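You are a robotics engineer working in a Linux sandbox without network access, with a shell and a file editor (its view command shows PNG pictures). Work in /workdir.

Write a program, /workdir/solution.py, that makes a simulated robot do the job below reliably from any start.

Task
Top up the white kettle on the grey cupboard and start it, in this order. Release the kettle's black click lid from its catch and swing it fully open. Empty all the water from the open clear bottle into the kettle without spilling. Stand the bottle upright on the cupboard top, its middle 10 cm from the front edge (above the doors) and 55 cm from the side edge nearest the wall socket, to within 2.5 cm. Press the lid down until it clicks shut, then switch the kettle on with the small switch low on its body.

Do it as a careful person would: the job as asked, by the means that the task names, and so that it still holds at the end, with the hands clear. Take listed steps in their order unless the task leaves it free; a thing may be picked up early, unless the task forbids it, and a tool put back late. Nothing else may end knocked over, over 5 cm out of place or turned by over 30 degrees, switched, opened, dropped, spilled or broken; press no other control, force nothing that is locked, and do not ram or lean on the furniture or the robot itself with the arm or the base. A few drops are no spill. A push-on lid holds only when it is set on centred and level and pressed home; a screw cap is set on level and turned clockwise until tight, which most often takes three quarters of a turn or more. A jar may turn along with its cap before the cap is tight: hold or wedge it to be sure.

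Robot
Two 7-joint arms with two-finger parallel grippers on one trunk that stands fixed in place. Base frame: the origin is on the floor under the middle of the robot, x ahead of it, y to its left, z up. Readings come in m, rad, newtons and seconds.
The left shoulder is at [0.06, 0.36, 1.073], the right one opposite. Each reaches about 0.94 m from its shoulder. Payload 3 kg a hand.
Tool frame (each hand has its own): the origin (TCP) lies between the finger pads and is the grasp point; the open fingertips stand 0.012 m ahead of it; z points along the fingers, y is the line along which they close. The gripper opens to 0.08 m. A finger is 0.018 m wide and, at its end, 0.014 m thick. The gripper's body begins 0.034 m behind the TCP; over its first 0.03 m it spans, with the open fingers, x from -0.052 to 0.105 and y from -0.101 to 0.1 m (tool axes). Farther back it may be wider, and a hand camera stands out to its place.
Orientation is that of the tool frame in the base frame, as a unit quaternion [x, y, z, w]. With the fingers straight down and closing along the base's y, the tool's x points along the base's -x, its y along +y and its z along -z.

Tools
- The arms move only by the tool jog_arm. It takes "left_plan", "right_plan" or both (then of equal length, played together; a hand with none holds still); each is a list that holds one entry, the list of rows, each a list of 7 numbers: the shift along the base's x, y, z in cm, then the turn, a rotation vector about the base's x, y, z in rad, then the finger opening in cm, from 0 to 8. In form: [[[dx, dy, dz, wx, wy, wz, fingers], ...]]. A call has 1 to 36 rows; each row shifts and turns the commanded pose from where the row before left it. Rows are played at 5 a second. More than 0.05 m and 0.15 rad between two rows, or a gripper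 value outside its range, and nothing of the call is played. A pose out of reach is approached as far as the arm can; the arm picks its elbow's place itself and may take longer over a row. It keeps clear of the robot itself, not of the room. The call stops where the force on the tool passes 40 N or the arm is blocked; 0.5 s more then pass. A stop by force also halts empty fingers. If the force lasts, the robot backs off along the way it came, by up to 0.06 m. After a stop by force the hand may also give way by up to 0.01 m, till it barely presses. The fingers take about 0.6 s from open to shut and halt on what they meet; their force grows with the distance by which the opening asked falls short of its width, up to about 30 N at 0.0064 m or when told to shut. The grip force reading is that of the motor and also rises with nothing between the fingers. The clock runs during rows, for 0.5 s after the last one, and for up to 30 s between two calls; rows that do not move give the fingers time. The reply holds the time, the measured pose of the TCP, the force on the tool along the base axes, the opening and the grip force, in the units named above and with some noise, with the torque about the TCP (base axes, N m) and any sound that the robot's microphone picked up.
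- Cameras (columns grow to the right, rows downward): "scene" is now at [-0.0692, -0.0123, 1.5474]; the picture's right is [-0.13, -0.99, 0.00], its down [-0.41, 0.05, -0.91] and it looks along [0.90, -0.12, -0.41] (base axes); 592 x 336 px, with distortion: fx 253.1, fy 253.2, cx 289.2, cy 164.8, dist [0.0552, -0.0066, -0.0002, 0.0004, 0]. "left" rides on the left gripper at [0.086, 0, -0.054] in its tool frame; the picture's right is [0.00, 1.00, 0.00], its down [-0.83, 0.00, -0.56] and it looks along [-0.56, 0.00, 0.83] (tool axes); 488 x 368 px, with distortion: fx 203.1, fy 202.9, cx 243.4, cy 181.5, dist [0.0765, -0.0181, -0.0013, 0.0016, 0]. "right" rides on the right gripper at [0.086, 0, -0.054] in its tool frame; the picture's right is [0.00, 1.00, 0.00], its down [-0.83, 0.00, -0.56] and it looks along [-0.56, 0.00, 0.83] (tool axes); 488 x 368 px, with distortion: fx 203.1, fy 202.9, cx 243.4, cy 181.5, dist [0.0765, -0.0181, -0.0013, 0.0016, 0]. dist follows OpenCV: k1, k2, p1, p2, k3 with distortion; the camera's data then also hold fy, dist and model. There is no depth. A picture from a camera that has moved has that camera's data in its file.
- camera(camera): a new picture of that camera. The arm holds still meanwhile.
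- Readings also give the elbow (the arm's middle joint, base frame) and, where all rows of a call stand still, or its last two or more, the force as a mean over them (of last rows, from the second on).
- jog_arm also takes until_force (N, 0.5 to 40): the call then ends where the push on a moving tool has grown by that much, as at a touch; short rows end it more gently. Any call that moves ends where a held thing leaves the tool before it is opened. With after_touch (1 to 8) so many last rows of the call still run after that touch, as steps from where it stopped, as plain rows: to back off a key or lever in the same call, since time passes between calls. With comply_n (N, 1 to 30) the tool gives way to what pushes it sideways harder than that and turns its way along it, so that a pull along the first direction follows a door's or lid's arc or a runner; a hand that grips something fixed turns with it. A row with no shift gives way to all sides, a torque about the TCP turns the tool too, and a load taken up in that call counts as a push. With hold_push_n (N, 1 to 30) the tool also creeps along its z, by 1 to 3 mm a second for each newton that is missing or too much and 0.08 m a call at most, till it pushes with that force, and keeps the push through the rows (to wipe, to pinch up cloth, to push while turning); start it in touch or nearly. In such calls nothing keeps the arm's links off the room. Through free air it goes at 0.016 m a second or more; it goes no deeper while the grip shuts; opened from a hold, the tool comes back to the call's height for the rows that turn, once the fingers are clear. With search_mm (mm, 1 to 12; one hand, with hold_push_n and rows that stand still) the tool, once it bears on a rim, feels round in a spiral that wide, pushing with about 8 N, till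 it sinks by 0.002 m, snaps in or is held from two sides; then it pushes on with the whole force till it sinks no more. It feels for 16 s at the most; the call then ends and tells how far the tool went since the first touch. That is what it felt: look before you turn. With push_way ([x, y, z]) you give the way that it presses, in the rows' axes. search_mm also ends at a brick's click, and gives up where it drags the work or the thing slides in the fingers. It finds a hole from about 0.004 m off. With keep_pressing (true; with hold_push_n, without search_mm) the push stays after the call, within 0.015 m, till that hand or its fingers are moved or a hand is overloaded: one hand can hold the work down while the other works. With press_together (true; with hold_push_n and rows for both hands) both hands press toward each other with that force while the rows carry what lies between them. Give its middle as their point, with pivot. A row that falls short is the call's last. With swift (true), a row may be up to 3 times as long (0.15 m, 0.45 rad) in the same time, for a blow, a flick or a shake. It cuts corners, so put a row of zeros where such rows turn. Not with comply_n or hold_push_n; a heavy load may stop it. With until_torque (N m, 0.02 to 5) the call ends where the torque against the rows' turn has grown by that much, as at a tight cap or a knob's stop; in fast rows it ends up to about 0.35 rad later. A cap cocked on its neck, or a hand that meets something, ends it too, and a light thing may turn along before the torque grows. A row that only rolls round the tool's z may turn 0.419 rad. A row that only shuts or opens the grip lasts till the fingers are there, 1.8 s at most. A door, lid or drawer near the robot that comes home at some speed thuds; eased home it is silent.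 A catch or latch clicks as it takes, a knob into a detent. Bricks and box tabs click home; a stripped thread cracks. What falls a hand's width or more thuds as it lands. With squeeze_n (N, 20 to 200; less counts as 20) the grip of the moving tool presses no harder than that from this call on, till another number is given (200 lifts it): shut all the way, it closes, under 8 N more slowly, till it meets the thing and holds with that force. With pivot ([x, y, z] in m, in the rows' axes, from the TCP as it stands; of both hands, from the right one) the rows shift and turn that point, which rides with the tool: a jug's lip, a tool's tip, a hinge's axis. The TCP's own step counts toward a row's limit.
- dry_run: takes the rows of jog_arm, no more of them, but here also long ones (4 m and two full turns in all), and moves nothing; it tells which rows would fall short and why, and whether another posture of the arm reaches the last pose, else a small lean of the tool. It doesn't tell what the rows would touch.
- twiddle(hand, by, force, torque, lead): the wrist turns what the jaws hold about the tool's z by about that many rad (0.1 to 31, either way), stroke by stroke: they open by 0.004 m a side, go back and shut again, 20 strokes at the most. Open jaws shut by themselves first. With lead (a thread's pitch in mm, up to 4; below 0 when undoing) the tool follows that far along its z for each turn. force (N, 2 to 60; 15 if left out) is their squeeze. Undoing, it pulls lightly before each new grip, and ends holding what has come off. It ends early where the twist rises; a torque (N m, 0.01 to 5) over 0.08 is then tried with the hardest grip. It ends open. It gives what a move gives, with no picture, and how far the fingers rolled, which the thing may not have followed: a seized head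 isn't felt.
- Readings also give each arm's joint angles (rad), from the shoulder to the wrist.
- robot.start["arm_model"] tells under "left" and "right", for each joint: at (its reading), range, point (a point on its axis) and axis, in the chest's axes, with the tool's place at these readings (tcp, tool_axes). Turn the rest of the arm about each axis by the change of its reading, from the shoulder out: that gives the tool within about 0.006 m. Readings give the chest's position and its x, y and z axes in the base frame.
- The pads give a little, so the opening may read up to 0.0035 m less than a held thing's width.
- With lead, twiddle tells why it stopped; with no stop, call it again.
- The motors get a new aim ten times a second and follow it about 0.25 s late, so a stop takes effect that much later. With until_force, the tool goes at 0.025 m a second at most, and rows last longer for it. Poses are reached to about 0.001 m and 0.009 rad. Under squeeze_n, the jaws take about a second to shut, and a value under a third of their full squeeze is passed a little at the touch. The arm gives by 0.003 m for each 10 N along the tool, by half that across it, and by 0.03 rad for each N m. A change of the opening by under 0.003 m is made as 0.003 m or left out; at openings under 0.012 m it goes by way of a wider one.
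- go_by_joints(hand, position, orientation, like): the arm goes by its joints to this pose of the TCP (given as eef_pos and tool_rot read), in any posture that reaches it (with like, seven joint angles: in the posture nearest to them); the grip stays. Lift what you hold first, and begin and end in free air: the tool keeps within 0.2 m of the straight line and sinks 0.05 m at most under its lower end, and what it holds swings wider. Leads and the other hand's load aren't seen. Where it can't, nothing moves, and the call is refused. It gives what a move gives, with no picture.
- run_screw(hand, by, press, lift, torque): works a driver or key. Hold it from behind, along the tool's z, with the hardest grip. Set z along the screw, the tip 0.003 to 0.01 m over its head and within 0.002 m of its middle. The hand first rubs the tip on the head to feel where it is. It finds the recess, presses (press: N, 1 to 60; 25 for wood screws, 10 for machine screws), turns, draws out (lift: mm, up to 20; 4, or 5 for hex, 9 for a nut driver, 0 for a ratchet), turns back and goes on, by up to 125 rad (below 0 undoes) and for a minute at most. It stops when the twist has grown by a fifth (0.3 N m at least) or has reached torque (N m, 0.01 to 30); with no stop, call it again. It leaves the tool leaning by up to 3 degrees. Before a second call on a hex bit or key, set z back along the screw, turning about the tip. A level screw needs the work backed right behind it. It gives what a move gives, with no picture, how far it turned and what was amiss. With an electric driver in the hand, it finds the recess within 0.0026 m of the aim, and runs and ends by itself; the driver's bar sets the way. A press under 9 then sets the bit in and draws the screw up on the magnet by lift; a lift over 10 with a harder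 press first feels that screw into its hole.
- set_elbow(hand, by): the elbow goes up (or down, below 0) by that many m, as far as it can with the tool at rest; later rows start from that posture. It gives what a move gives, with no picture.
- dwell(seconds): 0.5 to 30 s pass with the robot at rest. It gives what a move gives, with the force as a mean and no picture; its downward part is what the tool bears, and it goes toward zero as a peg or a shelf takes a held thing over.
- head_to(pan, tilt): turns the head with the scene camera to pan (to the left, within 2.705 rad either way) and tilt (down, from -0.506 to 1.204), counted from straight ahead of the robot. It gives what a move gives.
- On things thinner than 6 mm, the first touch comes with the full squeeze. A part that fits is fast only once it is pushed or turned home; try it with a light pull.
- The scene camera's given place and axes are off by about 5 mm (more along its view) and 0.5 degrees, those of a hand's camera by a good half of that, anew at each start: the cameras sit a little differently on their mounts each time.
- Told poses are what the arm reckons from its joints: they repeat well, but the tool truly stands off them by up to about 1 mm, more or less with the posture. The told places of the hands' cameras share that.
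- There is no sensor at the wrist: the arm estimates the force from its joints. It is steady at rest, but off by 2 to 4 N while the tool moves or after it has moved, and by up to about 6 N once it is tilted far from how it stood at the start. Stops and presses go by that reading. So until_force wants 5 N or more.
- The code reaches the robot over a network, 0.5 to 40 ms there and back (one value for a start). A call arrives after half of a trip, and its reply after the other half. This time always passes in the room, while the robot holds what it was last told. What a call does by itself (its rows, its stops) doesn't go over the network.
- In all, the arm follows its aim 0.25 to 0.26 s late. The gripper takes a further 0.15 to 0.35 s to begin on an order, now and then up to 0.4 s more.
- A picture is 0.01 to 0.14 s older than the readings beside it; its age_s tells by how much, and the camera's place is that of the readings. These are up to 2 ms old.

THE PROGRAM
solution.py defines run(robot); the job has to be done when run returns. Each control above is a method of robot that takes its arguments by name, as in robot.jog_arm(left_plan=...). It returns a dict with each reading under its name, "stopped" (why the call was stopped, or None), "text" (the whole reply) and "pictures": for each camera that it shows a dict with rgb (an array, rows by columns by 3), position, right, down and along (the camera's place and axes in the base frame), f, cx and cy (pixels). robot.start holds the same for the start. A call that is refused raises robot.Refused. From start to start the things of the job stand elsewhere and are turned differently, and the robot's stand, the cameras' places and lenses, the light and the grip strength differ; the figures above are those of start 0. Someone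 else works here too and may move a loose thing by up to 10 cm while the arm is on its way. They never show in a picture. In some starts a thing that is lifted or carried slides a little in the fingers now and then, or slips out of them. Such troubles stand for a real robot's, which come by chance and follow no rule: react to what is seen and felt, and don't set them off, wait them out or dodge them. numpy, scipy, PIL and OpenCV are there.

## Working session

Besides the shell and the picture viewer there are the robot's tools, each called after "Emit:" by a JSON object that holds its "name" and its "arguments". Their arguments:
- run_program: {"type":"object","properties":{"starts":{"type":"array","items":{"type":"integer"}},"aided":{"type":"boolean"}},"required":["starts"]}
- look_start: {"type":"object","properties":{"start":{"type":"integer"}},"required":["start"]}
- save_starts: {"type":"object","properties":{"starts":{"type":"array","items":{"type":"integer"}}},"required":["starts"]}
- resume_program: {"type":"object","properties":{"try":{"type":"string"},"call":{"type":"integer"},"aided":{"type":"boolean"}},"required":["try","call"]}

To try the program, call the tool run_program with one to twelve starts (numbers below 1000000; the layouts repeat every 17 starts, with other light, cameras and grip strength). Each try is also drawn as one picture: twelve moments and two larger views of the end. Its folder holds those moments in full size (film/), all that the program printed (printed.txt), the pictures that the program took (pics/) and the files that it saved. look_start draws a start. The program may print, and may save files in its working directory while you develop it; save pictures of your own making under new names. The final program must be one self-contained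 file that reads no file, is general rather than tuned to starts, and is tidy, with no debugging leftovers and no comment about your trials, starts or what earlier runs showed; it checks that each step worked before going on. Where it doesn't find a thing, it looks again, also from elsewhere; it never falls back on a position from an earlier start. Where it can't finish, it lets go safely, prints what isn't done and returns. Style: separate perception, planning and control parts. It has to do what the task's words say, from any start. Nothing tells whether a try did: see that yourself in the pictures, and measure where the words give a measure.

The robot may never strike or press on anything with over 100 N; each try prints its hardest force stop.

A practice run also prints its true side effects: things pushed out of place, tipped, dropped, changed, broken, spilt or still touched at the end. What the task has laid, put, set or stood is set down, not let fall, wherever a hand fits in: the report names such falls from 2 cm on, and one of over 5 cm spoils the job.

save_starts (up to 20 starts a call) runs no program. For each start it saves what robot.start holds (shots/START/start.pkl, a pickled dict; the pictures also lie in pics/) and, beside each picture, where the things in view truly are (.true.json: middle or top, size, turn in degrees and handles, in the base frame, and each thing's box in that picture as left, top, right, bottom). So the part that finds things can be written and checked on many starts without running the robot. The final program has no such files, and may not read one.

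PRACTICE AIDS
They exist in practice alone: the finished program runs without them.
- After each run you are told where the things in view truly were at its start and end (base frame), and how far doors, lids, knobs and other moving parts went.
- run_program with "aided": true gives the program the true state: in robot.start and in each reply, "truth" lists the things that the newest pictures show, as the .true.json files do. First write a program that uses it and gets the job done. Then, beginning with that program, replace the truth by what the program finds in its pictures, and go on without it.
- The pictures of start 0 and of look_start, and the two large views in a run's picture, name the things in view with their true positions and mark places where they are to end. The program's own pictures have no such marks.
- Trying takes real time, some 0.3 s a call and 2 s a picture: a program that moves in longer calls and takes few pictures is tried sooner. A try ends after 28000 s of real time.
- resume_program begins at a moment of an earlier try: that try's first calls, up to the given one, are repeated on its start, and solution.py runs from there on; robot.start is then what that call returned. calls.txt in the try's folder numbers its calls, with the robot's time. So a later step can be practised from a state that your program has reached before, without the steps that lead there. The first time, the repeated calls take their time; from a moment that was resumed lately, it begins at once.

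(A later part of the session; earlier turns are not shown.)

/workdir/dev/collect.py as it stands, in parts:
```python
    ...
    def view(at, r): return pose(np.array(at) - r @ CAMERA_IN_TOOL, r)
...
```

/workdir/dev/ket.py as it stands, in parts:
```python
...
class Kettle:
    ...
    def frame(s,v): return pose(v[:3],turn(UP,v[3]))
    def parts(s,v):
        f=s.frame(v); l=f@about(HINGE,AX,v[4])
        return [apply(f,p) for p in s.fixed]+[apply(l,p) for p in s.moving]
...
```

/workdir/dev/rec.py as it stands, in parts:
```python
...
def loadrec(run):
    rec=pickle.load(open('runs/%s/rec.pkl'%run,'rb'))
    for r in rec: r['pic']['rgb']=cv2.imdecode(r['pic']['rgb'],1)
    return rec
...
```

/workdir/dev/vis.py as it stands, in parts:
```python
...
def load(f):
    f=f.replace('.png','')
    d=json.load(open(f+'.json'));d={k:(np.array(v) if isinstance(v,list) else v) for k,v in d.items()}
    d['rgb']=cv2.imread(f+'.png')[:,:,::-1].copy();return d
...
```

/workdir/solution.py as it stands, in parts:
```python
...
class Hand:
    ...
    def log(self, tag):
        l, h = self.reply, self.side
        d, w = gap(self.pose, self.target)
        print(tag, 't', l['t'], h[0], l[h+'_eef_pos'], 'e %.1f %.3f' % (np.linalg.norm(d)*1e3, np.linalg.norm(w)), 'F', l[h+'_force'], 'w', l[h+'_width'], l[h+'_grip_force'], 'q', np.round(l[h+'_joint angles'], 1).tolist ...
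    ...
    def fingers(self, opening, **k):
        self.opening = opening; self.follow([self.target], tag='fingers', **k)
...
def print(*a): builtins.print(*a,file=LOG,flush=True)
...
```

View /tmp/a.png

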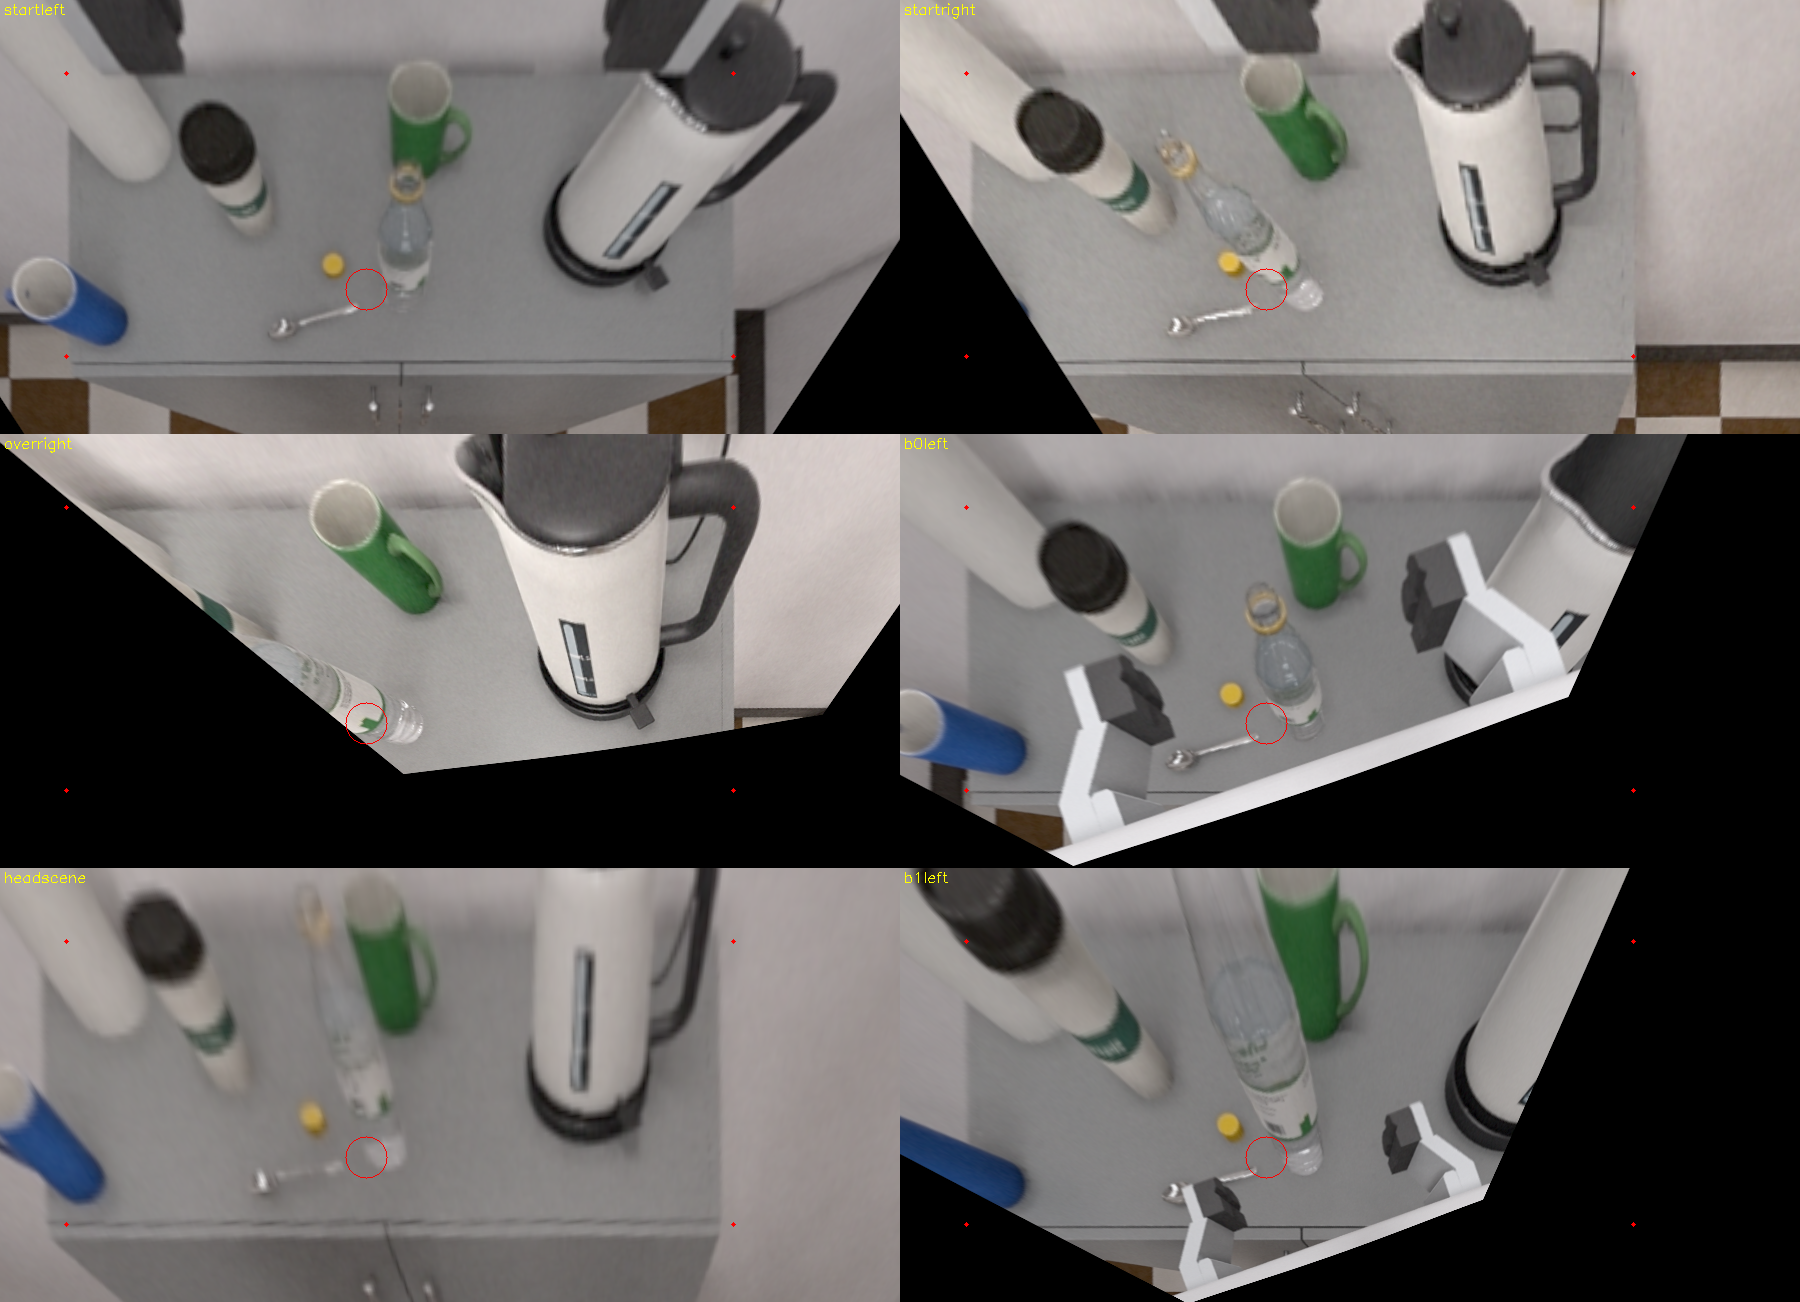

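```bash
cd /workdir
cat > dev/p1.py <<'E'
"""Top up the kettle from the bottle and switch it on.

The right hand works the kettle's lid and switch and lends its camera while the left hand
carries the bottle. Lengths are in metres and angles in degrees; poses are 4 x 4 matrices
in the robot's base frame.
"""
import cv2
import numpy as np
from scipy.ndimage import map_coordinates
from scipy.spatial.transform import Rotation

# ======================================================================================
# Geometry
# ======================================================================================

UP = np.array([0.0, 0.0, 1.0])


def pose(position=(0, 0, 0), rotation=np.eye(3)):
    matrix = np.eye(4)
    matrix[:3, :3], matrix[:3, 3] = rotation, position
    return matrix


def turn(axis, angle):
    return Rotation.from_rotvec(np.asarray(axis, float) * np.radians(angle)).as_matrix()


def about(point, axis, angle):
    """The motion that turns things round an axis through a point."""
    rotation = turn(axis, angle)
    return pose(point - rotation @ point, rotation)


def apply(frame, points):
    return np.asarray(points, float) @ frame[:3, :3].T + frame[:3, 3]


def local(frame, points):
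    return (np.asarray(points, float) - frame[:3, 3]) @ frame[:3, :3]


def bearing(vector):
    return np.degrees(np.arctan2(vector[..., 1], vector[..., 0]))


def polar(radius, angle, height=0.0):
    angle = np.radians(angle)
    return np.stack(np.broadcast_arrays(radius * np.cos(angle), radius * np.sin(angle), height), -1)


def circles(*rings, count=36):
    """Points on level circles round the z axis, each given as (radius, height)."""
    return np.vstack([polar(r, np.arange(count) * 360 / count, z) for r, z in rings])


def grid(xs, ys, zs):
    return np.stack(np.meshgrid(xs, ys, zs, indexing="ij"), -1).reshape(-1, 3)


def rod(start, end, radius):
    latitudes = np.radians(np.arange(-75, 76, 30))
    ball = circles(*zip(radius * np.cos(latitudes), radius * np.sin(latitudes)), count=12)
    return np.vstack([ball + start, ball + end])


# ======================================================================================
# Shapes, each in the frame of its own thing
# ======================================================================================

# The hand, in the tool frame. A pad's y counts outward from its gripping face.
FULL_OPENING = 0.08
CAMERA_MOUNT = pose((0.086, 0, -0.054), turn((0, 1, 0), -34.23) @ turn(UP, 90))
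PAD = np.array([(9, 9.4, 9.8), (9, -1.3, 9.7), (-5, -0.1, 11.7), (-9, 0.6, 10.9),
                (-9, 0.3, -4.8), (-9, 8.6, -5), (9, 9.5, -4.3)]) / 1000
FINGER = grid((-0.012, 0.012), (-0.003, 0.017), (-0.007, 0.013))
KNUCKLE = grid((-0.012, 0.012), (0.015, 0.05), (-0.036,))

# The kettle: the origin lies on the cupboard top under its middle, x points to the spout.
RIM_HEIGHT = 0.212
HINGE, HINGE_AXIS, LID_OPEN = np.array([-0.062, 0, 0.215]), np.array([0.0, -1, 0]), 82.0
KNOB = np.array([0.013, 0, 0.240])
KNOB_WIDTH = 0.023
SWITCH_BEARING, SWITCH_RADIUS, SWITCH_HEIGHT = 120.0, 0.1185, 0.042
HANDLE = np.array([(-72, 0, 50), (-109, 0, 59), (-127, 0, 78.5), (-122, 0, 178),
                   (-104, 0, 195), (-62, 0, 193.5)]) / 1000
BODY = circles((0.079, 0.0315), (0.063, 0.2))
BASE = circles((0.09, 0), (0.09, 0.0205))
PADDLE = grid((0.095, 0.125), (-0.012, 0.012), (0.032, 0.041)) @ turn(UP, SWITCH_BEARING).T
BLACK_PARTS = [BASE, PADDLE] + [rod(a, b, 0.0115) for a, b in zip(HANDLE, HANDLE[1:])]
LID_PARTS = [
    np.minimum(circles((0.0545, 0.2085), (0.0587, 0.212), (0.0587, 0.2163), (0.04, 0.2222)),
               (0.0416, 1, 1)),
    circles((0.0117, 0.2336), (0.0117, 0.2392), (0.0097, 0.2413), count=16) + (0.0125, 0, 0),
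    circles((0.0057, 0.22), (0.0057, 0.2336), count=8) + (0.0125, 0, 0)]

# The bottle: the origin lies in the middle of its foot. A yellow ring sits under its mouth.
BOTTLE_RADIUS, BOTTLE_HEIGHT, MOUTH_RADIUS = 0.032, 0.213, 0.0125
BOTTLE_PROFILE = [(BOTTLE_RADIUS, 0), (BOTTLE_RADIUS, 0.13), (0.014, 0.19), (0.0135, BOTTLE_HEIGHT)]
RING_RADIUS, RING_HEIGHT = 0.017, 0.192
RING = circles((RING_RADIUS, RING_HEIGHT - 0.0025), (RING_RADIUS, RING_HEIGHT + 0.0025))


# ======================================================================================
# Perception
# ======================================================================================

class Picture:
    """A picture with its camera's geometry. For a hand's camera, opening places the fingers."""

    def __init__(self, data, opening=None, mount_error=np.eye(4)):
        self.rgb = np.asarray(data["rgb"], np.float32)
        self.grey = self.rgb.mean(axis=2)
        self.focal = np.array([data["f"], data.get("fy", data["f"])])
        self.centre = np.array([data["cx"], data["cy"]])
        self.distortion = np.array(data.get("dist", np.zeros(5)), float)
        told = pose(data["position"], np.column_stack([data["right"], data["down"], data["along"]]))
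        self.pose = told @ mount_error
        self.position = self.pose[:3, 3]
        self.tool, self.opening = told @ np.linalg.inv(CAMERA_MOUNT), opening

        balanced = self.rgb / np.median(self.rgb / (self.grey[..., None] + 1), axis=(0, 1))
        red, green, blue = np.moveaxis(balanced, 2, 0)
        self.yellow = 255 * (np.minimum(red, green) - blue) / (red + green + 20)

    def flatten(self, points):
        """Where a lens without distortion would show the points, in focal lengths."""
        points = local(self.pose, points)
        return np.clip(points[..., :2] / np.maximum(points[..., 2:], 0.005), -50, 50)

    def project(self, points):
        x, y = np.moveaxis(np.clip(self.flatten(points), -1.6, 1.6), -1, 0)
        k1, k2, p1, p2, k3 = self.distortion
        r = x * x + y * y
        scale = 1 + r * (k1 + r * (k2 + r * k3))
        return self.centre + self.focal * np.stack(
            [x * scale + 2 * p1 * x * y + p2 * (r + 2 * x * x),
             y * scale + 2 * p2 * x * y + p1 * (r + 2 * y * y)], -1)

    def covered(self, pixels, solids):
        """Which pixels show one of these convex solids."""
        mask = np.zeros(self.grey.shape, np.uint8)
        for points in solids:
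            cv2.fillConvexPoly(mask, cv2.convexHull(self.project(points).round().astype(np.int32)), 1)
        return sample(mask, pixels, order=0) > 0

    def shows(self, pixels):
        """Which pixels lie in the picture and are not hidden by the camera's own hand."""
        within = np.all((pixels >= 2) & (pixels <= np.array(self.grey.shape[::-1]) - 3), axis=-1)
        if self.opening is None:
            return within
        finger = np.vstack([FINGER, KNUCKLE]) + (0, self.opening / 2, 0)
        return within & ~self.covered(pixels, [apply(self.tool, finger * (1, s, 1)) for s in (-1, 1)])


def sample(layer, pixels, order=1):
    return map_coordinates(layer, [pixels[..., 1], pixels[..., 0]], order=order, mode="nearest")


# ---- Fitting shapes to outlines ------------------------------------------------------

def outline(picture, corners):
    """Points along a convex solid's outline, as blends of its corners, and their normals."""
    flat = picture.flatten(corners) * picture.focal
    first = cv2.convexHull(flat.astype(np.float32), returnPoints=False).ravel()
    second = np.roll(first, -1)
    sides = flat[second] - flat[first]
    lengths = np.linalg.norm(sides, axis=1) + 1e-9
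    ends = np.cumsum(lengths)
    count = int(np.clip(ends[-1] / 4, 16, 150))
    along = (np.arange(count) + 0.5) * ends[-1] / count
    side = np.searchsorted(ends, along)
    share = (ends[side] - along) / lengths[side]
    blend = np.zeros((count, len(corners)))
    blend[np.arange(count), first[side]] = share
    blend[np.arange(count), second[side]] += 1 - share
    return blend, sides[side, ::-1] * (1, -1) / lengths[side, None]


def nearest_rise(layer, pixels, normals, reach, least=8.0):
    """How far along each normal the layer steps up, and whether it does so at all."""
    steps = np.arange(-reach - 1.5, reach + 1.6, 0.5)
    line = pixels[:, None] + steps[:, None] * normals[:, None]
    across = (normals[:, ::-1] * (1, -1))[:, None]
    profile = np.mean([sample(layer, line + k * across) for k in (-1, 0, 1)], axis=0)
    rise, steps = profile[:, 4:] - profile[:, :-4], steps[2:-2]
    middle = rise[:, 1:-1]
    peaks = (middle >= rise[:, :-2]) & (middle > rise[:, 2:]) & (middle > least)
    merit = peaks * np.sqrt(np.abs(middle)) * np.exp(-0.5 * (steps[1:-1] / reach) ** 2)
    best = merit.argmax(axis=1) + 1
    a, b, c = (rise[np.arange(len(best)), best + k] for k in (-1, 0, 1))
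    return steps[best] + 0.25 * (a - c) / np.minimum(a - 2 * b + c, -1e-6), peaks.any(axis=1)


def fit_outlines(model, pictures, guess, spread, reaches):
    """Adjust a model's values till its outlines lie on edges in the pictures.

    The spread says how far each value may be from the guess, the reaches how many pixels
    to search in each round. Returns the values and the share of the outlines that was met.
    """
    guess, spread = np.array(guess, float), np.array(spread, float)
    values, edges, sought = guess.copy(), [], 0

    def misses(trial):
        solids = model.solids(trial)
        return np.concatenate([np.sum((picture.project(blend @ solids[part]) - seen) * normals, axis=1)
                               for picture, part, blend, normals, seen in edges])

    for reach in reaches:
        solids, edges, sought = model.solids(values), [], 0
        for picture in pictures:
            for part, corners in enumerate(solids):
                blend, normals = outline(picture, corners)
                pixels = picture.project(blend @ corners)
                beside = pixels + 2.5 * normals
                use = picture.shows(beside) & model.bare(picture, values, part, blend @ corners, beside)
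                offsets, found = nearest_rise(model.layer(picture, part), pixels, normals, reach)
                seen = pixels + offsets[:, None] * normals
                sought += use.sum()
                use &= found
                edges.append((picture, part, blend[use], normals[use], seen[use]))
        for _ in range(3):
            miss = misses(values)
            slope = np.array([(misses(values + step) - miss) * 100 for step in np.diag(spread / 100)])
            weighted = slope / (1 + (miss / (0.3 * reach)) ** 2) / (0.5 + 0.3 * reach) ** 2
            values += spread * np.linalg.solve(weighted @ slope.T + np.eye(len(values)),
                                               (guess - values) / spread - weighted @ miss)
    return values, np.sum(np.abs(misses(values)) < 1.2) / max(sought, model.fewest_points)


# ---- The hands' cameras --------------------------------------------------------------

class PadModel:
    """A hand's dark finger pads. Values: the shift and the turn of its camera on the mount."""
    fewest_points = 60

    def __init__(self, picture, opening):
        self.camera, self.pad = picture.pose, PAD + (0, opening / 2, 0)

    @staticmethod
    def mount_error(values):
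        return pose(values[:3], Rotation.from_rotvec(values[3:]).as_matrix())

    def solids(self, values):
        tool = self.camera @ np.linalg.inv(CAMERA_MOUNT @ self.mount_error(values))
        return [apply(tool, self.pad * (1, side, 1)) for side in (-1, 1)]

    def layer(self, picture, part):
        return picture.grey

    def bare(self, picture, values, part, points, beside):
        return True


def measure_mount(data, opening):
    """How a hand's camera sits on its mount, from where it sees the pads; and how surely."""
    picture = Picture(data)
    model, spread = PadModel(picture, opening), [0.004] * 3 + [0.003] * 3
    values, met = max((fit_outlines(model, [picture], [*shift, 0, 0, 0], spread, (8, 5, 3, 2))
                       for shift in grid((-0.004, 0, 0.004), (-0.004, 0, 0.004), (0,))),
                      key=lambda fit: fit[1])
    return model.mount_error(values), met


# ---- The kettle ----------------------------------------------------------------------

class Kettle:
    """Where the kettle stands and how far its lid is open."""

    def __init__(self, values):
        self.values = np.array(values, float)
        self.foot, self.lid_angle = self.values[:3], self.values[4]
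        self.frame = pose(self.foot, turn(UP, self.values[3]))
        self.rim = self.foot + RIM_HEIGHT * UP

    def with_lid(self, angle):
        return Kettle([*self.values[:4], angle])

    def lid_frame(self, angle):
        return self.frame @ about(HINGE, HINGE_AXIS, angle)

    def solids(self):
        lid = self.lid_frame(self.lid_angle)
        return ([apply(self.frame, part) for part in [BODY] + BLACK_PARTS]
                + [apply(lid, part) for part in LID_PARTS])

    def hides(self, points, eye):
        """Which points lie behind the kettle's body, seen from the eye."""
        toward = (eye - points) / np.linalg.norm(eye - points, axis=1, keepdims=True)
        way = points[:, None] + np.linspace(0.002, 0.2, 25)[:, None] * toward[:, None] - self.foot
        radius = np.interp(way[..., 2], (0.023, RIM_HEIGHT), (0.08, 0.062), left=0, right=0)
        return np.any(np.hypot(way[..., 0], way[..., 1]) < radius, axis=1)


class KettleModel:
    """The kettle's white body and its black parts. Values: x, y, z, heading, lid angle."""
    fewest_points = 80

    def solids(self, values):
        return Kettle(values).solids()

    def layer(self, picture, part):
        return picture.grey if part else -picture.grey

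    def bare(self, picture, values, part, points, beside):
        kettle = Kettle(values)
        if part == 0:
            return points[:, 2] < kettle.foot[2] + 0.12
        others = [solid for i, solid in enumerate(kettle.solids()) if i not in (0, part)]
        return ~picture.covered(beside, others) & ~kettle.hides(points, picture.position)


def kettle_likeness(picture, spots):
    """How much each spot looks like the foot of a white body between a black base and lid."""
    shade = np.log(cv2.GaussianBlur(picture.grey, (0, 0), 1) + 8)
    facing = bearing(picture.position - spots)[:, None]

    def tone(radius, height, angles):
        pixels = picture.project(spots[:, None] + polar(radius, facing + angles, height))
        return sample(shade, pixels, order=0).mean(axis=1)

    body = (tone(0.075, 0.07, (-50, 0, 50)) + tone(0.067, 0.17, (-50, 0, 50))) / 2
    base = tone(0.085, 0.02, (-70, -35, 0, 35, 70))
    lid = tone(0.04, 0.218, (0, 72, 144, 216, 288))
    top = tone(0.115, 0, (-50, 0, 50))
    contrast = np.minimum(body - lid, np.minimum(body, top + 0.3) - base)
    return np.maximum(contrast, 0) * picture.shows(picture.project(spots + 0.06 * UP))


def kettle_heading(pictures, foot):
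    """The heading at which the kettle's handle falls on the darkest pixels."""
    line = np.linspace(HANDLE[1:-2], HANDLE[2:-1], 4).reshape(-1, 3)
    headings, darkness = np.arange(0, 360, 6), []
    for heading in headings:
        kettle = Kettle([*foot, heading, 0])
        points = apply(kettle.frame, line)
        darkness.append(sum(np.sum(
            ~kettle.hides(points, picture.position)
            * (0.7 - sample(picture.grey, picture.project(points)) / np.mean(picture.grey)).clip(-0.2))
            for picture in pictures))
    return headings[np.argmax(darkness)]


def find_kettle(pictures, lid_angle=0.0):
    """Search the space before the robot for the kettle; None if it isn't seen."""
    spots = grid(np.arange(0.4, 1.15, 0.016), np.arange(-0.7, 0.7, 0.016), np.arange(0.68, 1.05, 0.016))
    likeness, fits = sum(kettle_likeness(picture, spots) for picture in pictures), []
    for _ in range(3):
        foot = spots[likeness.argmax()]
        likeness[np.linalg.norm(spots - foot, axis=1) < 0.05] = 0
        guess = [*foot, kettle_heading(pictures, foot), lid_angle]
        fits.append(fit_outlines(KettleModel(), pictures, guess, (0.02, 0.02, 0.02, 10, 1), (8, 5, 3, 2)))
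    values, met = max(fits, key=lambda fit: fit[1])
    return Kettle(values) if met > 0.35 else None


def track_kettle(picture, kettle, doubt, lid_angles=()):
    """Refit a kettle that is known to within doubt; its lid may be at any of these angles."""
    distance = np.linalg.norm(kettle.rim - picture.position)
    reach = max(4, round(1.5 * doubt * picture.focal[0] / distance))
    spread = (doubt, doubt, doubt, 400 * doubt, 3)
    values, met = max((fit_outlines(KettleModel(), [picture], kettle.with_lid(angle).values, spread,
                                    (reach, (reach + 2) // 2, 3, 2))
                       for angle in (kettle.lid_angle, *lid_angles)), key=lambda fit: fit[1])
    return Kettle(values) if met > 0.5 else None
E
cat > dev/t_ket.py <<'E'
import sys; sys.path.insert(0,'dev')
import p1; from p1 import *; from rec import *; import pickle,time
np.set_printoptions(precision=1,suppress=True,linewidth=200)
LAST=[]
_f=p1.fit_outlines
def spy(*a):
    r=_f(*a); LAST.append(r[1]); return r
p1.fit_outlines=spy
def ktruth(T):
    l=T['kettle lid']; a=np.array(l['axis']); yaw=np.degrees(np.arctan2(a[1],a[0]))+90
    k=pose(l['pivot'],turn(UP,yaw))@pose(-HINGE); return np.r_[k[:3,3],yaw,l['now']]
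def err(k,T):
    if k is None: return 'NONE'
    e=(k.values-ktruth(T))*(1e3,1e3,1e3,1,1); e[3]=(e[3]+180)%360-180; return e
def mounts(run,rec):
    try: C=pickle.load(open('/tmp/cal2.pkl','rb'))
    except Exception: C={}
    if run not in C:
        C[run]={'scene':np.eye(4)}
        for cam,tags in (('right',('start','over')),('left',('start','b0','b1'))):
            C[run][cam]=max((measure_mount(get(rec,t,cam)['pic'],get(rec,t,cam)[cam][1]) for t in tags),key=lambda f:f[1])[0]
        pickle.dump(C,open('/tmp/cal2.pkl','wb'))
    return C[run]
def P(r,C): return Picture(r['pic'],r[r['cam']][1] if r['cam']!='scene' else None,C[r['cam']])
if __name__=='__main__':
  for run in RUNS:
    rec=loadrec(run);C=mounts(run,rec);LAST.clear();t=time.time()
    k=find_kettle([P(r,C) for r in rec[:3]]); s='%s %s %s %.1fs'%(run[9:],err(k,rec[0]['truth']),np.round(LAST,2).tolist(),time.time()-t)
    for tag,doubt,lid in (('over',.01,None),('pre',.003,None),('opened',.003,82),('watch',.003,None),('pre2',.003,None),('shut',.003,0),('switch',.003,None)):
        r=get(rec,tag,'right');LAST.clear()
        k2=track_kettle(P(r,C),k if lid is None else k.with_lid(lid),doubt); k=k2 or k
        s+='\n    %s %s %.2f'%(tag,err(k2,r['truth']),LAST[-1]) if tag in ('over','watch') else ' | %s %s %.2f'%(tag,err(k2,r['truth']),LAST[-1])
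    print(s)
E
time python3 dev/t_ket.py
```

```text
1 [-2.5  0.9 -0.5  0.3 -0.5] [0.82, 0.83, 0.57] 2.0s
    over [-0.9  0.4 -1.   0.6  0.1] 0.91 | pre [-1.3  1.5 -0.2  0.2 -0.4] 0.85 | opened [-0.9  2.3 -2.4  0.5  0. ] 0.77
    watch [-1.3 -0.  -2.8  0.7 -0.8] 0.87 | pre2 [-0.9  2.4 -2.8  0.6 -0.2] 0.83 | shut [-1.1  0.5 -0.6  0.5 -0.3] 0.86 | switch [-1.1  1.5 -1.2  1.3 -0.3] 0.71
19 [-0.8 -1.1 -1.3  0.  -0.4] [0.96, 0.66, 0.96] 1.9s
    over [-1.2 -1.  -1.6  0.2 -0. ] 0.90 | pre [-1.4 -0.3 -0.4  0.1 -0. ] 0.85 | opened [-0.4  0.1 -0.9  0.3  0.5] 0.78
    watch [-0.8 -1.3 -1.8  0.3 -0.2] 0.86 | pre2 [-0.6  0.5 -1.1  0.5  0.5] 0.80 | shut [-1.3 -0.7 -1.5 -0.2  0.2] 0.87 | switch [-0.5 -0.6  0.1  0.5  0.2] 0.77
20 [-0.8 -3.9 -1.4  0.1 -0.5] [0.75, 0.75, 0.75] 1.9s
    over [-0.3 -1.7 -0.4  0.  -0.1] 0.92 | pre [-1.5  0.5  0.6  0.1 -0.2] 0.84 | opened [-1.   0.5 -1.1  0.4  0.4] 0.79
    watch [-0.2 -1.  -0.9  0.2 -0.3] 0.88 | pre2 [ 0.6  1.2 -2.  -0.3  0.1] 0.76 | shut [-0.8 -0.1  0.1  0.2  0. ] 0.89 | switch [ 0.1 -1.   0.8  0.6  0. ] 0.77
21 [-3.2  1.1  3.8  0.  -0.4] [0.75, 0.61, 0.76] 2.0s
    over [ 1.   1.1  0.7  0.2 -0.4] 0.93 | pre [-1.7  2.5  1.6  0.6 -0.3] 0.86 | opened [ 0.3  1.2 -0.4  0.4  0.2] 0.82
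    watch [ 2.1  1.  -0.1  0.1 -0.2] 0.89 | pre2 [ 0.6  0.8 -0.8  0.2  0. ] 0.85 | shut [-0.7  2.2  0.8  0.4 -0.1] 0.88 | switch [ 1.   1.5  1.8  0.8 -0.1] 0.80
22 [-0.8 -0.9 -0.8  0.4 -0.3] [0.69, 0.56, 0.47] 1.9s
    over [ 0.6 -0.7 -1.2  0.2 -0. ] 0.94 | pre [-0.8  1.2  0.3  0.3 -0.3] 0.84 | opened [ 1.1 -0.1 -1.   0.3  0.1] 0.81
    watch [ 1.1 -1.3 -0.8  0.3 -0.5] 0.89 | pre2 [ 1.1 -0.4 -1.3  0.2  0.1] 0.83 | shut [-0.3  0.6 -0.2  0.3 -0.1] 0.86 | switch [ 0.5  0.1 -0.2  0.7 -0.1] 0.78
23 [ 0.1 -2.9  1.   0.3 -0.9] [0.8, 0.8, 0.79] 1.8s
    over [ 0.4 -1.8 -0.7  0.2  0. ] 0.89 | pre [-1.3 -0.6  0.6  0.4 -0.3] 0.83 | opened [ 0.6 -1.1 -1.4  0.1  0.2] 0.75
    watch [ 1.6 -2.  -0.7  0.2 -0.2] 0.86 | pre2 [ 0.3 -1.4 -1.   0.   0.1] 0.80 | shut [-1.8 -0.8 -0.1  0.5 -0.2] 0.84 | switch [-1.3 -1.6  0.6  0.9 -0.2] 0.73
24 [-6.5 -2.   1.8 -0.4 -0.4] [0.71, 0.72, 0.71] 1.9s
    over [-2.2 -0.1 -1.7  0.2  0.3] 0.93 | pre [-1.6  0.8 -0.9 -0.2 -0.1] 0.86 | opened [-2.   2.6 -0.9  0.9  1.2] 0.78
    watch [-2.  -0.1 -2.6  0.2 -0.2] 0.89 | pre2 [-1.8  3.1 -1.4  0.7  1. ] 0.80 | shut [-1.8  1.4 -1.  -0.   0.3] 0.89 | switch [-1.7  1.1 -1.   0.8  0.3] 0.79
25 [-6.5 -0.1  3.7 -0.2 -0.5] [0.85, 0.8, 0.38] 1.8s
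    over [-0.6  1.2  1.5  0.2 -0. ] 0.91 | pre [-1.   1.6 -0.3  0.2 -0.2] 0.88 | opened [-0.9  1.7 -0.4  0.4  0.5] 0.80
    watch [-1.   0.3 -1.3  0.1 -0. ] 0.83 | pre2 [-0.5  2.5 -0.2  0.3  0.4] 0.84 | shut [-2.   1.2  0.9  0.3  0.2] 0.90 | switch [-1.6  0.9  1.8  1.3  0.2] 0.78
26 [ 2.3 -3.4 -1.3 -0.4 -0.2] [0.7, 0.7, 0.69] 1.7s
    over [-0.2 -2.5 -0.2 -0.2  0. ] 0.92 | pre [-1.9 -0.9  0.4  0.1 -0. ] 0.87 | opened [-1.1 -0.8 -0.5  0.7  0.9] 0.78
    watch [-0.  -2.1 -0.4  0.2  0.2] 0.87 | pre2 [-0.8 -0.7 -0.8  0.5  0.8] 0.82 | shut [-2.  -1.3  0.3  0.2  0.2] 0.87 | switch [-0.3 -2.8  0.8  0.4  0.2] 0.79
27 [-3.  -3.1  0.5 -0.1 -0.4] [0.92, 0.92, 0.92] 1.8s
    over [ 0.8 -0.4 -0.5  0.1 -0.1] 0.93 | pre [-1.   0.9  0.2  0.5 -0.2] 0.83 | opened [ 1.5  0.2 -1.1  0.2  0.5] 0.83
    watch [ 1.2 -0.3 -1.3 -0.1  0.1] 0.91 | pre2 [ 1.2  0.9 -1.2  0.2  0.4] 0.85 | shut [-0.7  0.9 -0.3  0.5  0. ] 0.90 | switch [-0.5 -0.2  0.6  0.7  0. ] 0.76
28 [ 2.6 -0.7 -1.3  0.4 -0.1] [0.93, 0.51, 0.92] 1.9s
    over [ 1.2 -0.7 -0.7 -0.1 -0.2] 0.91 | pre [-1.4 -0.2 -0.   0.8 -0.3] 0.85 | opened [ 0.6 -0.6 -1.3  0.1  0.6] 0.80
    watch [ 2.1 -0.3 -0.9  0.2  0.3] 0.87 | pre2 [ 0.4 -0.5 -0.9  0.   0.5] 0.80 | shut [-0.7 -0.9 -1.1  0.5  0. ] 0.85 | switch [-0.4 -1.1  2.3  0.3  0. ] 0.78
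29 [-0.4  1.5 -0.6  0.7 -0.5] [0.8, 0.8, 0.8] 1.7s
    over [-0.7  0.1 -2.5  0.4  0. ] 0.92 | pre [-2.6  1.2  1.5  0.7 -0.2] 0.85 | opened [-0.5 -0.  -1.2  0.5  0.1] 0.83
    watch [-0.8 -0.2 -1.   0.4 -0.3] 0.89 | pre2 [-0.1  0.  -0.5  0.4  0.2] 0.86 | shut [-0.9  0.6 -0.   0.4 -0.1] 0.90 | switch [-0.9  1.4 -0.1  1.  -0.1] 0.79
30 [-1.9 -3.1  4.2 -0.6 -0.6] [0.94, 0.93, 0.93] 1.8s
    over [-0.  -1.2  1.5 -0.2 -0.2] 0.91 | pre [-2.3  0.   0.7  0.3 -0.1] 0.86 | opened [-0.3 -0.9 -0.5 -0.1  0.5] 0.78
    watch [ 0.3 -1.5 -0.3 -0.2  0.2] 0.88 | pre2 [-0.5 -0.7 -0.2  0.   0.5] 0.86 | shut [-2.  -0.9  0.4 -0.1  0.2] 0.89 | switch [-0.4 -2.5  1.6 -0.1  0.2] 0.77
31 [ 3.2  1.1 -7.3  0.5  0.5] [0.86, 0.87, 0.85] 1.8s
    over [-2.3 -0.6 -1.3  0.2  0.1] 0.92 | pre [-2.3  0.9 -0.4 -0.1 -0.2] 0.89 | opened [-3.   0.6 -1.4  0.6  0.7] 0.79
    watch [-2.5 -0.6 -1.9  0.2 -0.3] 0.86 | pre2 [-2.8  1.4 -1.6  0.5  0.6] 0.81 | shut [-2.1  0.5 -0.5  0.2  0.1] 0.87 | switch [-1.7 -0.7 -0.6  0.8  0.1] 0.78
32 [-2.1 -1.2  0.2 -0.1 -0. ] [0.78, 0.52, 0.79] 2.1s
    over [ 0.6 -1.4 -0.3 -0.1 -0. ] 0.93 | pre [-1.  -0.4  0.4  0.  -0.1] 0.85 | opened [-0.1  0.2 -0.7  0.8  1. ] 0.80
    watch [ 0.3 -1.7 -1.2  0.3  0.1] 0.90 | pre2 [ 0.   0.2 -0.9  0.4  1. ] 0.79 | shut [-0.6 -0.4 -0.1 -0.3  0.2] 0.89 | switch [ 0.7 -1.3 -0.2  0.2  0.2] 0.82
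33 [ 0.  -2.1  1.2  0.1 -0.9] [0.92, 0.92, 0.38] 1.9s
    over [-0.7 -0.6 -0.7  0.2 -0.1] 0.92 | pre [-1.9  1.3  0.3  0.2 -0.3] 0.88 | opened [-0.7  0.7 -0.6  0.3  0.4] 0.79
    watch [ 0.1 -0.9 -0.9 -0.  -0.6] 0.88 | pre2 [-0.5  0.7 -1.1  0.2  0.4] 0.83 | shut [-2.   1.   0.1 -0.  -0. ] 0.88 | switch [-1.2  0.2  0.7  0.6 -0. ] 0.82
real	0m59.632s
user	0m56.831s
sys	0m1.965s
```

```bash
cd /workdir; cat > dev/p1b.py <<'E'


def lamp_lit(picture, kettle):
    """Whether the lamp on the black switch paddle shines."""
    patch = grid(np.linspace(0.102, 0.12, 19), np.linspace(-0.007, 0.007, 15), (0.033,))
    pixels = picture.project(apply(kettle.frame, patch @ turn(UP, SWITCH_BEARING).T))
    tones = sample(picture.grey, pixels)
    return picture.shows(pixels).all() and tones.max() > np.median(tones) + 70


# ---- The cupboard top ----------------------------------------------------------------
# Its frame has x pointing away from the front edge and y along that edge to the left.

def rectified(picture, frame, xs, ys, solids=()):
    """The colours on a level plane at these x (rows) and y (columns), and which are in view."""
    pixels = picture.project(apply(frame, grid(xs, ys, (0,)))).reshape(len(xs), len(ys), 2)
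    colours = np.stack([sample(picture.rgb[..., c], pixels) for c in range(3)], -1)
    return colours, picture.shows(pixels) & ~picture.covered(pixels, solids)


def find_front_edge(picture, frame, depths, headings, span):
    """Slide and turn the frame onto the thin dark gap between the top and the doors."""
    xs, ys = np.arange(*depths, 0.001), np.arange(*span, 0.01)
    best, found = 0.03, None
    for heading in headings:
        turned = frame @ pose(rotation=turn(UP, heading))
        colours, seen = rectified(picture, turned, xs, ys)
        shade = np.log(colours.mean(axis=2) + 8)
        groove = (np.minimum(shade[:-12], shade[12:]) - shade[6:-6]).clip(-0.1, 0.4)
        seen = seen[:-12] & seen[12:]
        depth = np.sum(groove * seen, axis=1) / np.maximum(seen.sum(axis=1), len(ys) / 2)
        if depth.max() > best:
            best, found = depth.max(), turned @ pose((xs[6 + depth.argmax()], 0, 0))
    return found


def find_side_edge(picture, frame, kettle):
    """Slide a frame on the front edge to the corner nearest the kettle and its socket.

    The kettle hangs on a short cord, so the socket is at its end of the cupboard. The frame's
    y comes to point along the edge or, at a left corner, off it; the sign says which.
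    """
    middle = local(frame, kettle.foot)[1]
    xs, edges = np.arange(0.03, 0.3, 0.005), []
    for inward in (1, -1):
        ys = middle - inward * np.arange(0.1, 0.4, 0.001)
        colours, seen = rectified(picture, frame, xs, ys, kettle.solids())
        shade = np.log(colours + 8)
        step = np.linalg.norm(shade[:, 8:] - shade[:, :-8], axis=2)
        seen = seen[:, 8:] & seen[:, :-8]
        clear = np.sum(seen & (step > 0.15), axis=0) > 0.7 * np.maximum(seen.sum(axis=0), 20)
        if clear.any():
            near = slice(clear.argmax(), clear.argmax() + 12)
            strength = np.sum(step.clip(0, 1) * seen, axis=0)[near] / np.maximum(seen.sum(axis=0)[near], 20)
            edges.append((ys[4:-4][near][strength.argmax()], inward))
    if not edges:
        return None
    y, inward = min(edges, key=lambda edge: abs(edge[0] - middle))
    return frame @ pose((0, y, 0)), inward


# ---- The bottle ----------------------------------------------------------------------

class RingModel:
    """The yellow ring of an upright bottle. Values: x, y, z of the bottle's foot."""
    fewest_points = 16

    def solids(self, values):
        return [RING + values]

    def layer(self, picture, part):
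        return -picture.yellow

    def bare(self, picture, values, part, points, beside):
        return True


def ring_likeness(picture, centres, axes=np.eye(3)):
    """How well a yellow ring round each centre, flat in the axes' x and y, fits the picture."""
    def tones(radius):
        pixels = picture.project(centres[:, None] + circles((radius, 0), count=16) @ axes.T)
        return sample(picture.yellow, pixels) * picture.shows(pixels)

    ring = np.sort(tones(RING_RADIUS - 0.001), axis=1)
    return (ring[:, 3] + ring[:, 7]) / 2 - np.sort(tones(2 * RING_RADIUS), axis=1)[:, 10].clip(0)


def find_bottle(picture, feet):
    """The foot of the upright bottle, searched for among these places; None if it isn't seen."""
    likeness = ring_likeness(picture, feet + RING_HEIGHT * UP)
    if likeness.max() < 12:
        return None
    foot, met = fit_outlines(RingModel(), [picture], feet[likeness.argmax()], (0.01, 0.01, 0.0015), (4, 3, 2))
    return foot if met > 0.5 else None
E
cat > dev/t_top.py <<'E'
import sys; sys.path.insert(0,'dev')
from t_ket import *
exec(open('dev/p1b.py').read(),p1.__dict__); from p1 import *
for run in RUNS:
    rec=loadrec(run);C=mounts(run,rec);T=rec[0]['truth']
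    k=track_kettle(P(get(rec,'over','right'),C),Kettle(ktruth(T)),.003)
    corner=ktruth(T)[:3]+(-0.195,-0.198,0)
    s=run[9:]
    for cam in ('left','right'):
        t=time.time()
        f=find_front_edge(P(get(rec,'start',cam),C),pose(k.foot),(-0.35,-0.09),np.arange(-30,30.1,0.5),(-0.15,0.6))
        if f is None: s+=' NONE';continue
        s+=' %s %.1f %.1f'%(cam[0],(apply(f,(0,0.35,0))-corner)[0]*1e3,bearing(f[:3,0]))
        if cam=='left': F=f
    s+=' %.1fs | side'%(time.time()-t)
    for tag in ('start','over','watch'):
        e=find_side_edge(P(get(rec,tag,'right'),C),F,k.with_lid(82 if tag=='watch' else 0))
        s+=' NONE' if e is None else ' %.1f %d'%((apply(e[0],(0.17,0,0))-corner)[1]*1e3,e[1])
        if tag=='over' and e: G=e[0]
    s+=' | front'
    for tag in ('b1','b2','placed'):
        g=G@pose((0,0.55,0))
        f=find_front_edge(P(get(rec,tag,'left'),C),g,(-0.025,0.025),(-1,-.5,0,.5,1),(-0.2,0.15))
        s+=' NONE' if f is None else ' %.1f %.1f'%((f[:3,3]-corner)[0]*1e3,bearing(f[:3,0]))
    s+=' | lamp'
    for tag in ('switch','on'):
        r=get(rec,tag,'right');p=P(r,C);kk=Kettle(ktruth(r['truth']));
        patch = grid(np.linspace(0.102, 0.12, 19), np.linspace(-0.007, 0.007, 15), (0.033,))
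        tones=sample(p.grey,p.project(apply(kk.frame, patch @ turn(UP, SWITCH_BEARING).T)))
        s+=' %d(%d,%d)'%(lamp_lit(p,kk),np.median(tones),tones.max())
    print(s)
    s='     '
    feet=apply(G,grid(np.arange(0.02,0.42,0.003),np.arange(0.02,1,0.003),(0,)))
    for tag,cam in (('start','left'),('start','right'),('b0','left'),('b1','left'),('b2','left'),('b3','left'),('placed','left')):
        r=get(rec,tag,cam);p=P(r,C);LAST.clear();b=find_bottle(p,feet); tr=np.array(r['truth']['water bottle']['centre'])-(0,0,0.1065)
        L=ring_likeness(p,feet+RING_HEIGHT*UP); far=np.linalg.norm(feet-tr,axis=1)>0.04
        s+=' %s %d/%d %.1f |'%('NONE' if b is None else (b-tr)[:2]*1e3,L[~far].max(),L[far].max(),LAST[-1] if LAST else 0)
    print(s)
E
time python3 dev/t_top.py
```

```text
1 l -6.9 0.0 r -10.9 0.5 0.6s | side -0.6 1 1.4 1 -1.6 1 | front -4.9 0.0 -4.9 -0.5 -3.9 -0.5 | lamp 0(22,44) 1(35,251)
      [ 4.2 -0.5] 20/8 0.9 | [1.2 4.9] 23/8 1.0 | [6.6 0.8] 29/13 1.0 | [27.7  2.7] 35/12 0.8 | NONE 0/3 0.0 | NONE 0/2 0.0 | NONE 0/3 0.0 |
19 l -7.2 0.0 r -7.2 0.0 0.6s | side NONE -1.0 1 -3.0 1 | front -4.2 0.0 NONE -4.2 1.0 | lamp 0(30,50) 1(45,251)
      NONE 28/10 0.4 | [4.5 4.9] 19/7 1.0 | [5.4 4.5] 33/22 0.9 | [26.   9.9] 32/10 0.7 | NONE 28/66 0.3 | [76.6 20.3] 4/65 0.6 | NONE 0/5 0.0 |
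20 l -7.3 0.0 r -6.3 -0.5 0.7s | side NONE -1.7 1 -3.7 1 | front -3.3 0.5 NONE -2.3 1.0 | lamp 0(27,46) 1(37,242)
      [ 5.2 -2.5] 25/8 0.8 | [272.9 527.8] 0/12 0.6 | [8.  3.3] 32/18 0.8 | [26.7  6.7] 31/9 0.6 | NONE 51/61 0.5 | [68.7 12.2] 5/73 0.8 | NONE 0/8 0.0 |
21 l -7.0 0.0 r -5.0 0.0 0.7s | side 1.0 1 4.0 1 15.0 1 | front -5.0 1.0 NONE -4.0 -1.0 | lamp 0(31,70) 1(48,254)
      [ 2.  -3.1] 28/8 0.6 | [5.5 9.6] 27/7 1.0 | [7.4 0.5] 31/18 0.9 | [25.1  4.9] 32/7 0.6 | NONE 59/59 0.5 | [58.9 15.7] 20/77 0.7 | NONE 1/8 0.0 |
22 l -7.4 0.0 r -5.4 0.0 0.7s | side NONE 2.3 1 2.3 1 | front -1.4 0.0 -2.4 1.0 -4.4 0.0 | lamp 0(36,66) 1(54,254)
      [ 3.4 -0.5] 21/8 0.8 | [5.6 5.1] 19/9 1.0 | [9.4 1.6] 26/11 0.9 | [32.9 10.6] 35/25 0.6 | NONE 3/68 0.5 | NONE 0/16 0.4 | NONE 0/2 0.0 |
23 l -4.6 0.0 r -4.6 0.0 0.7s | side NONE -1.8 1 -3.8 1 | front -4.6 -0.5 -2.6 1.0 -3.6 0.0 | lamp 0(24,37) 1(41,235)
      [4.9 0.2] 19/8 0.9 | [5.1 5.2] 22/8 0.8 | [6.2 4.5] 26/20 1.0 | [27.  11.5] 29/9 0.8 | [50.9 22. ] 26/67 0.5 | [76.7 27.8] 2/71 0.7 | [45.7 17.3] 44/57 0.5 |
24 l -7.2 0.0 r -10.2 0.0 0.7s | side -2.1 1 2.9 1 -2.1 1 | front -2.2 -0.5 -3.2 0.0 -3.2 0.5 | lamp 0(32,61) 1(56,254)
      [5.7 0.7] 22/7 0.6 | [0.3 3.9] 19/11 1.0 | [8.4 2.8] 30/17 0.9 | [32.2  4.8] 30/21 0.8 | [76.1 10.8] 3/72 0.7 | NONE 0/8 0.0 | [133.9  43.5] 0/44 0.9 |
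25 l -9.5 0.0 r -9.5 0.0 0.6s | side 0.2 1 5.2 1 4.2 1 | front -6.5 0.0 NONE -4.5 0.5 | lamp 0(22,37) 1(34,245)
      [ 1.3 -0.8] 29/11 0.8 | [0.3 3.5] 24/14 1.0 | [5.3 2.7] 32/17 0.8 | [22.7  6.3] 32/7 0.7 | [47.4 13.5] 53/75 0.5 | NONE 5/16 0.4 | NONE 0/2 0.0 |
26 l -1.2 -0.5 r -4.2 -0.5 0.6s | side NONE -1.2 1 -1.2 1 | front -6.1 -0.0 -4.1 -1.5 -3.1 -0.0 | lamp 0(24,39) 1(39,244)
      [12.5 -5.6] 21/11 0.6 | [6.9 1.5] 17/10 0.9 | [5.3 2.8] 28/18 0.8 | [24.2  6.2] 32/8 0.6 | NONE 61/66 0.5 | NONE 5/68 0.5 | NONE 0/12 0.4 |
27 l -7.3 0.0 r -5.3 0.0 0.7s | side NONE 2.6 1 -2.4 1 | front -4.3 0.0 NONE -6.3 0.0 | lamp 0(30,53) 1(43,221)
      NONE 23/13 0.5 | [6.1 4.3] 15/12 0.9 | [6.9 2.1] 31/14 0.6 | [28.4  5.2] 31/11 0.6 | [46.4 10. ] 44/55 0.5 | [67.8  8.7] 16/76 0.6 | NONE 0/11 0.0 |
28 l -4.8 0.0 r -0.8 0.0 0.6s | side -1.6 1 0.4 1 -1.6 1 | front -4.8 0.5 -4.8 -1.0 -3.8 0.0 | lamp 0(26,41) 1(45,254)
      [4.9 4. ] 19/8 1.0 | [10.7 12.3] 21/5 0.9 | [5.9 4.5] 27/11 1.0 | [27.  12.6] 30/12 0.6 | [47.7 21.7] 29/57 0.6 | [71.8 29. ] 4/75 0.8 | NONE 0/5 0.0 |
29 l -0.7 0.0 r -6.7 0.0 0.7s | side NONE 3.1 1 -2.9 1 | front -3.7 0.0 -3.7 0.0 -2.7 -0.5 | lamp 0(28,45) 1(49,254)
      [11.2  3. ] 24/8 0.6 | [4.7 7.3] 24/8 1.0 | [8.5 1. ] 26/9 0.8 | [31.6  7.9] 35/15 0.8 | NONE 18/54 0.5 | [76.5 18.8] 2/71 0.8 | NONE 0/6 0.0 |
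30 l -5.0 0.0 r -3.9 -0.5 0.6s | side NONE 2.8 1 12.8 1 | front -4.0 -0.5 -4.0 0.0 -3.0 0.0 | lamp 0(27,49) 1(39,247)
      [ 4.2 -4.3] 25/7 0.8 | [6.4 3.7] 22/6 1.0 | [5.4 1.9] 28/22 0.9 | [22.3  5.3] 29/9 0.6 | NONE 65/63 0.5 | [59.5 11.3] 25/77 0.7 | NONE 3/16 0.5 |
31 l -6.3 0.0 r -9.3 0.0 0.7s | side -3.6 1 2.4 1 -3.6 1 | front -3.3 0.0 -3.3 1.0 -2.3 0.0 | lamp 0(27,42) 1(43,249)
      [1.2 4.9] 25/6 0.6 | [2.1 3.5] 21/11 0.9 | [8.4 1.3] 27/12 0.8 | [29.3  5.8] 28/16 0.7 | [52.7 12.9] 18/58 0.6 | [78.1 15.6] 2/67 0.7 | NONE 0/5 0.0 |
32 l -11.4 0.0 r -5.4 0.0 0.7s | side NONE 1.6 1 -2.4 1 | front -4.4 -0.5 -3.4 0.0 -4.4 0.0 | lamp 0(29,57) 1(42,251)
      [0.1 0.5] 21/8 0.8 | [5.2 2.9] 20/8 1.0 | [6.7 0.6] 28/16 0.9 | [26.6  3.5] 29/10 0.7 | NONE 53/70 0.4 | [64.7 10. ] 7/74 0.7 | NONE 0/9 0.0 |
33 l -1.7 0.0 r -6.7 0.0 0.8s | side -2.6 1 2.4 1 12.4 1 | front -3.7 0.0 -4.7 1.0 -2.7 0.0 | lamp 0(26,44) 1(38,233)
      [ 8.  -4.4] 18/7 0.9 | [3.5 3.8] 24/11 1.0 | [8.5 2.3] 30/15 0.9 | [29.7  5.4] 33/11 0.8 | NONE 30/69 0.5 | [82.8 15.7] 1/67 0.6 | NONE 0/7 0.0 |
real	1m28.864s
user	1m22.631s
sys	0m5.312s
```

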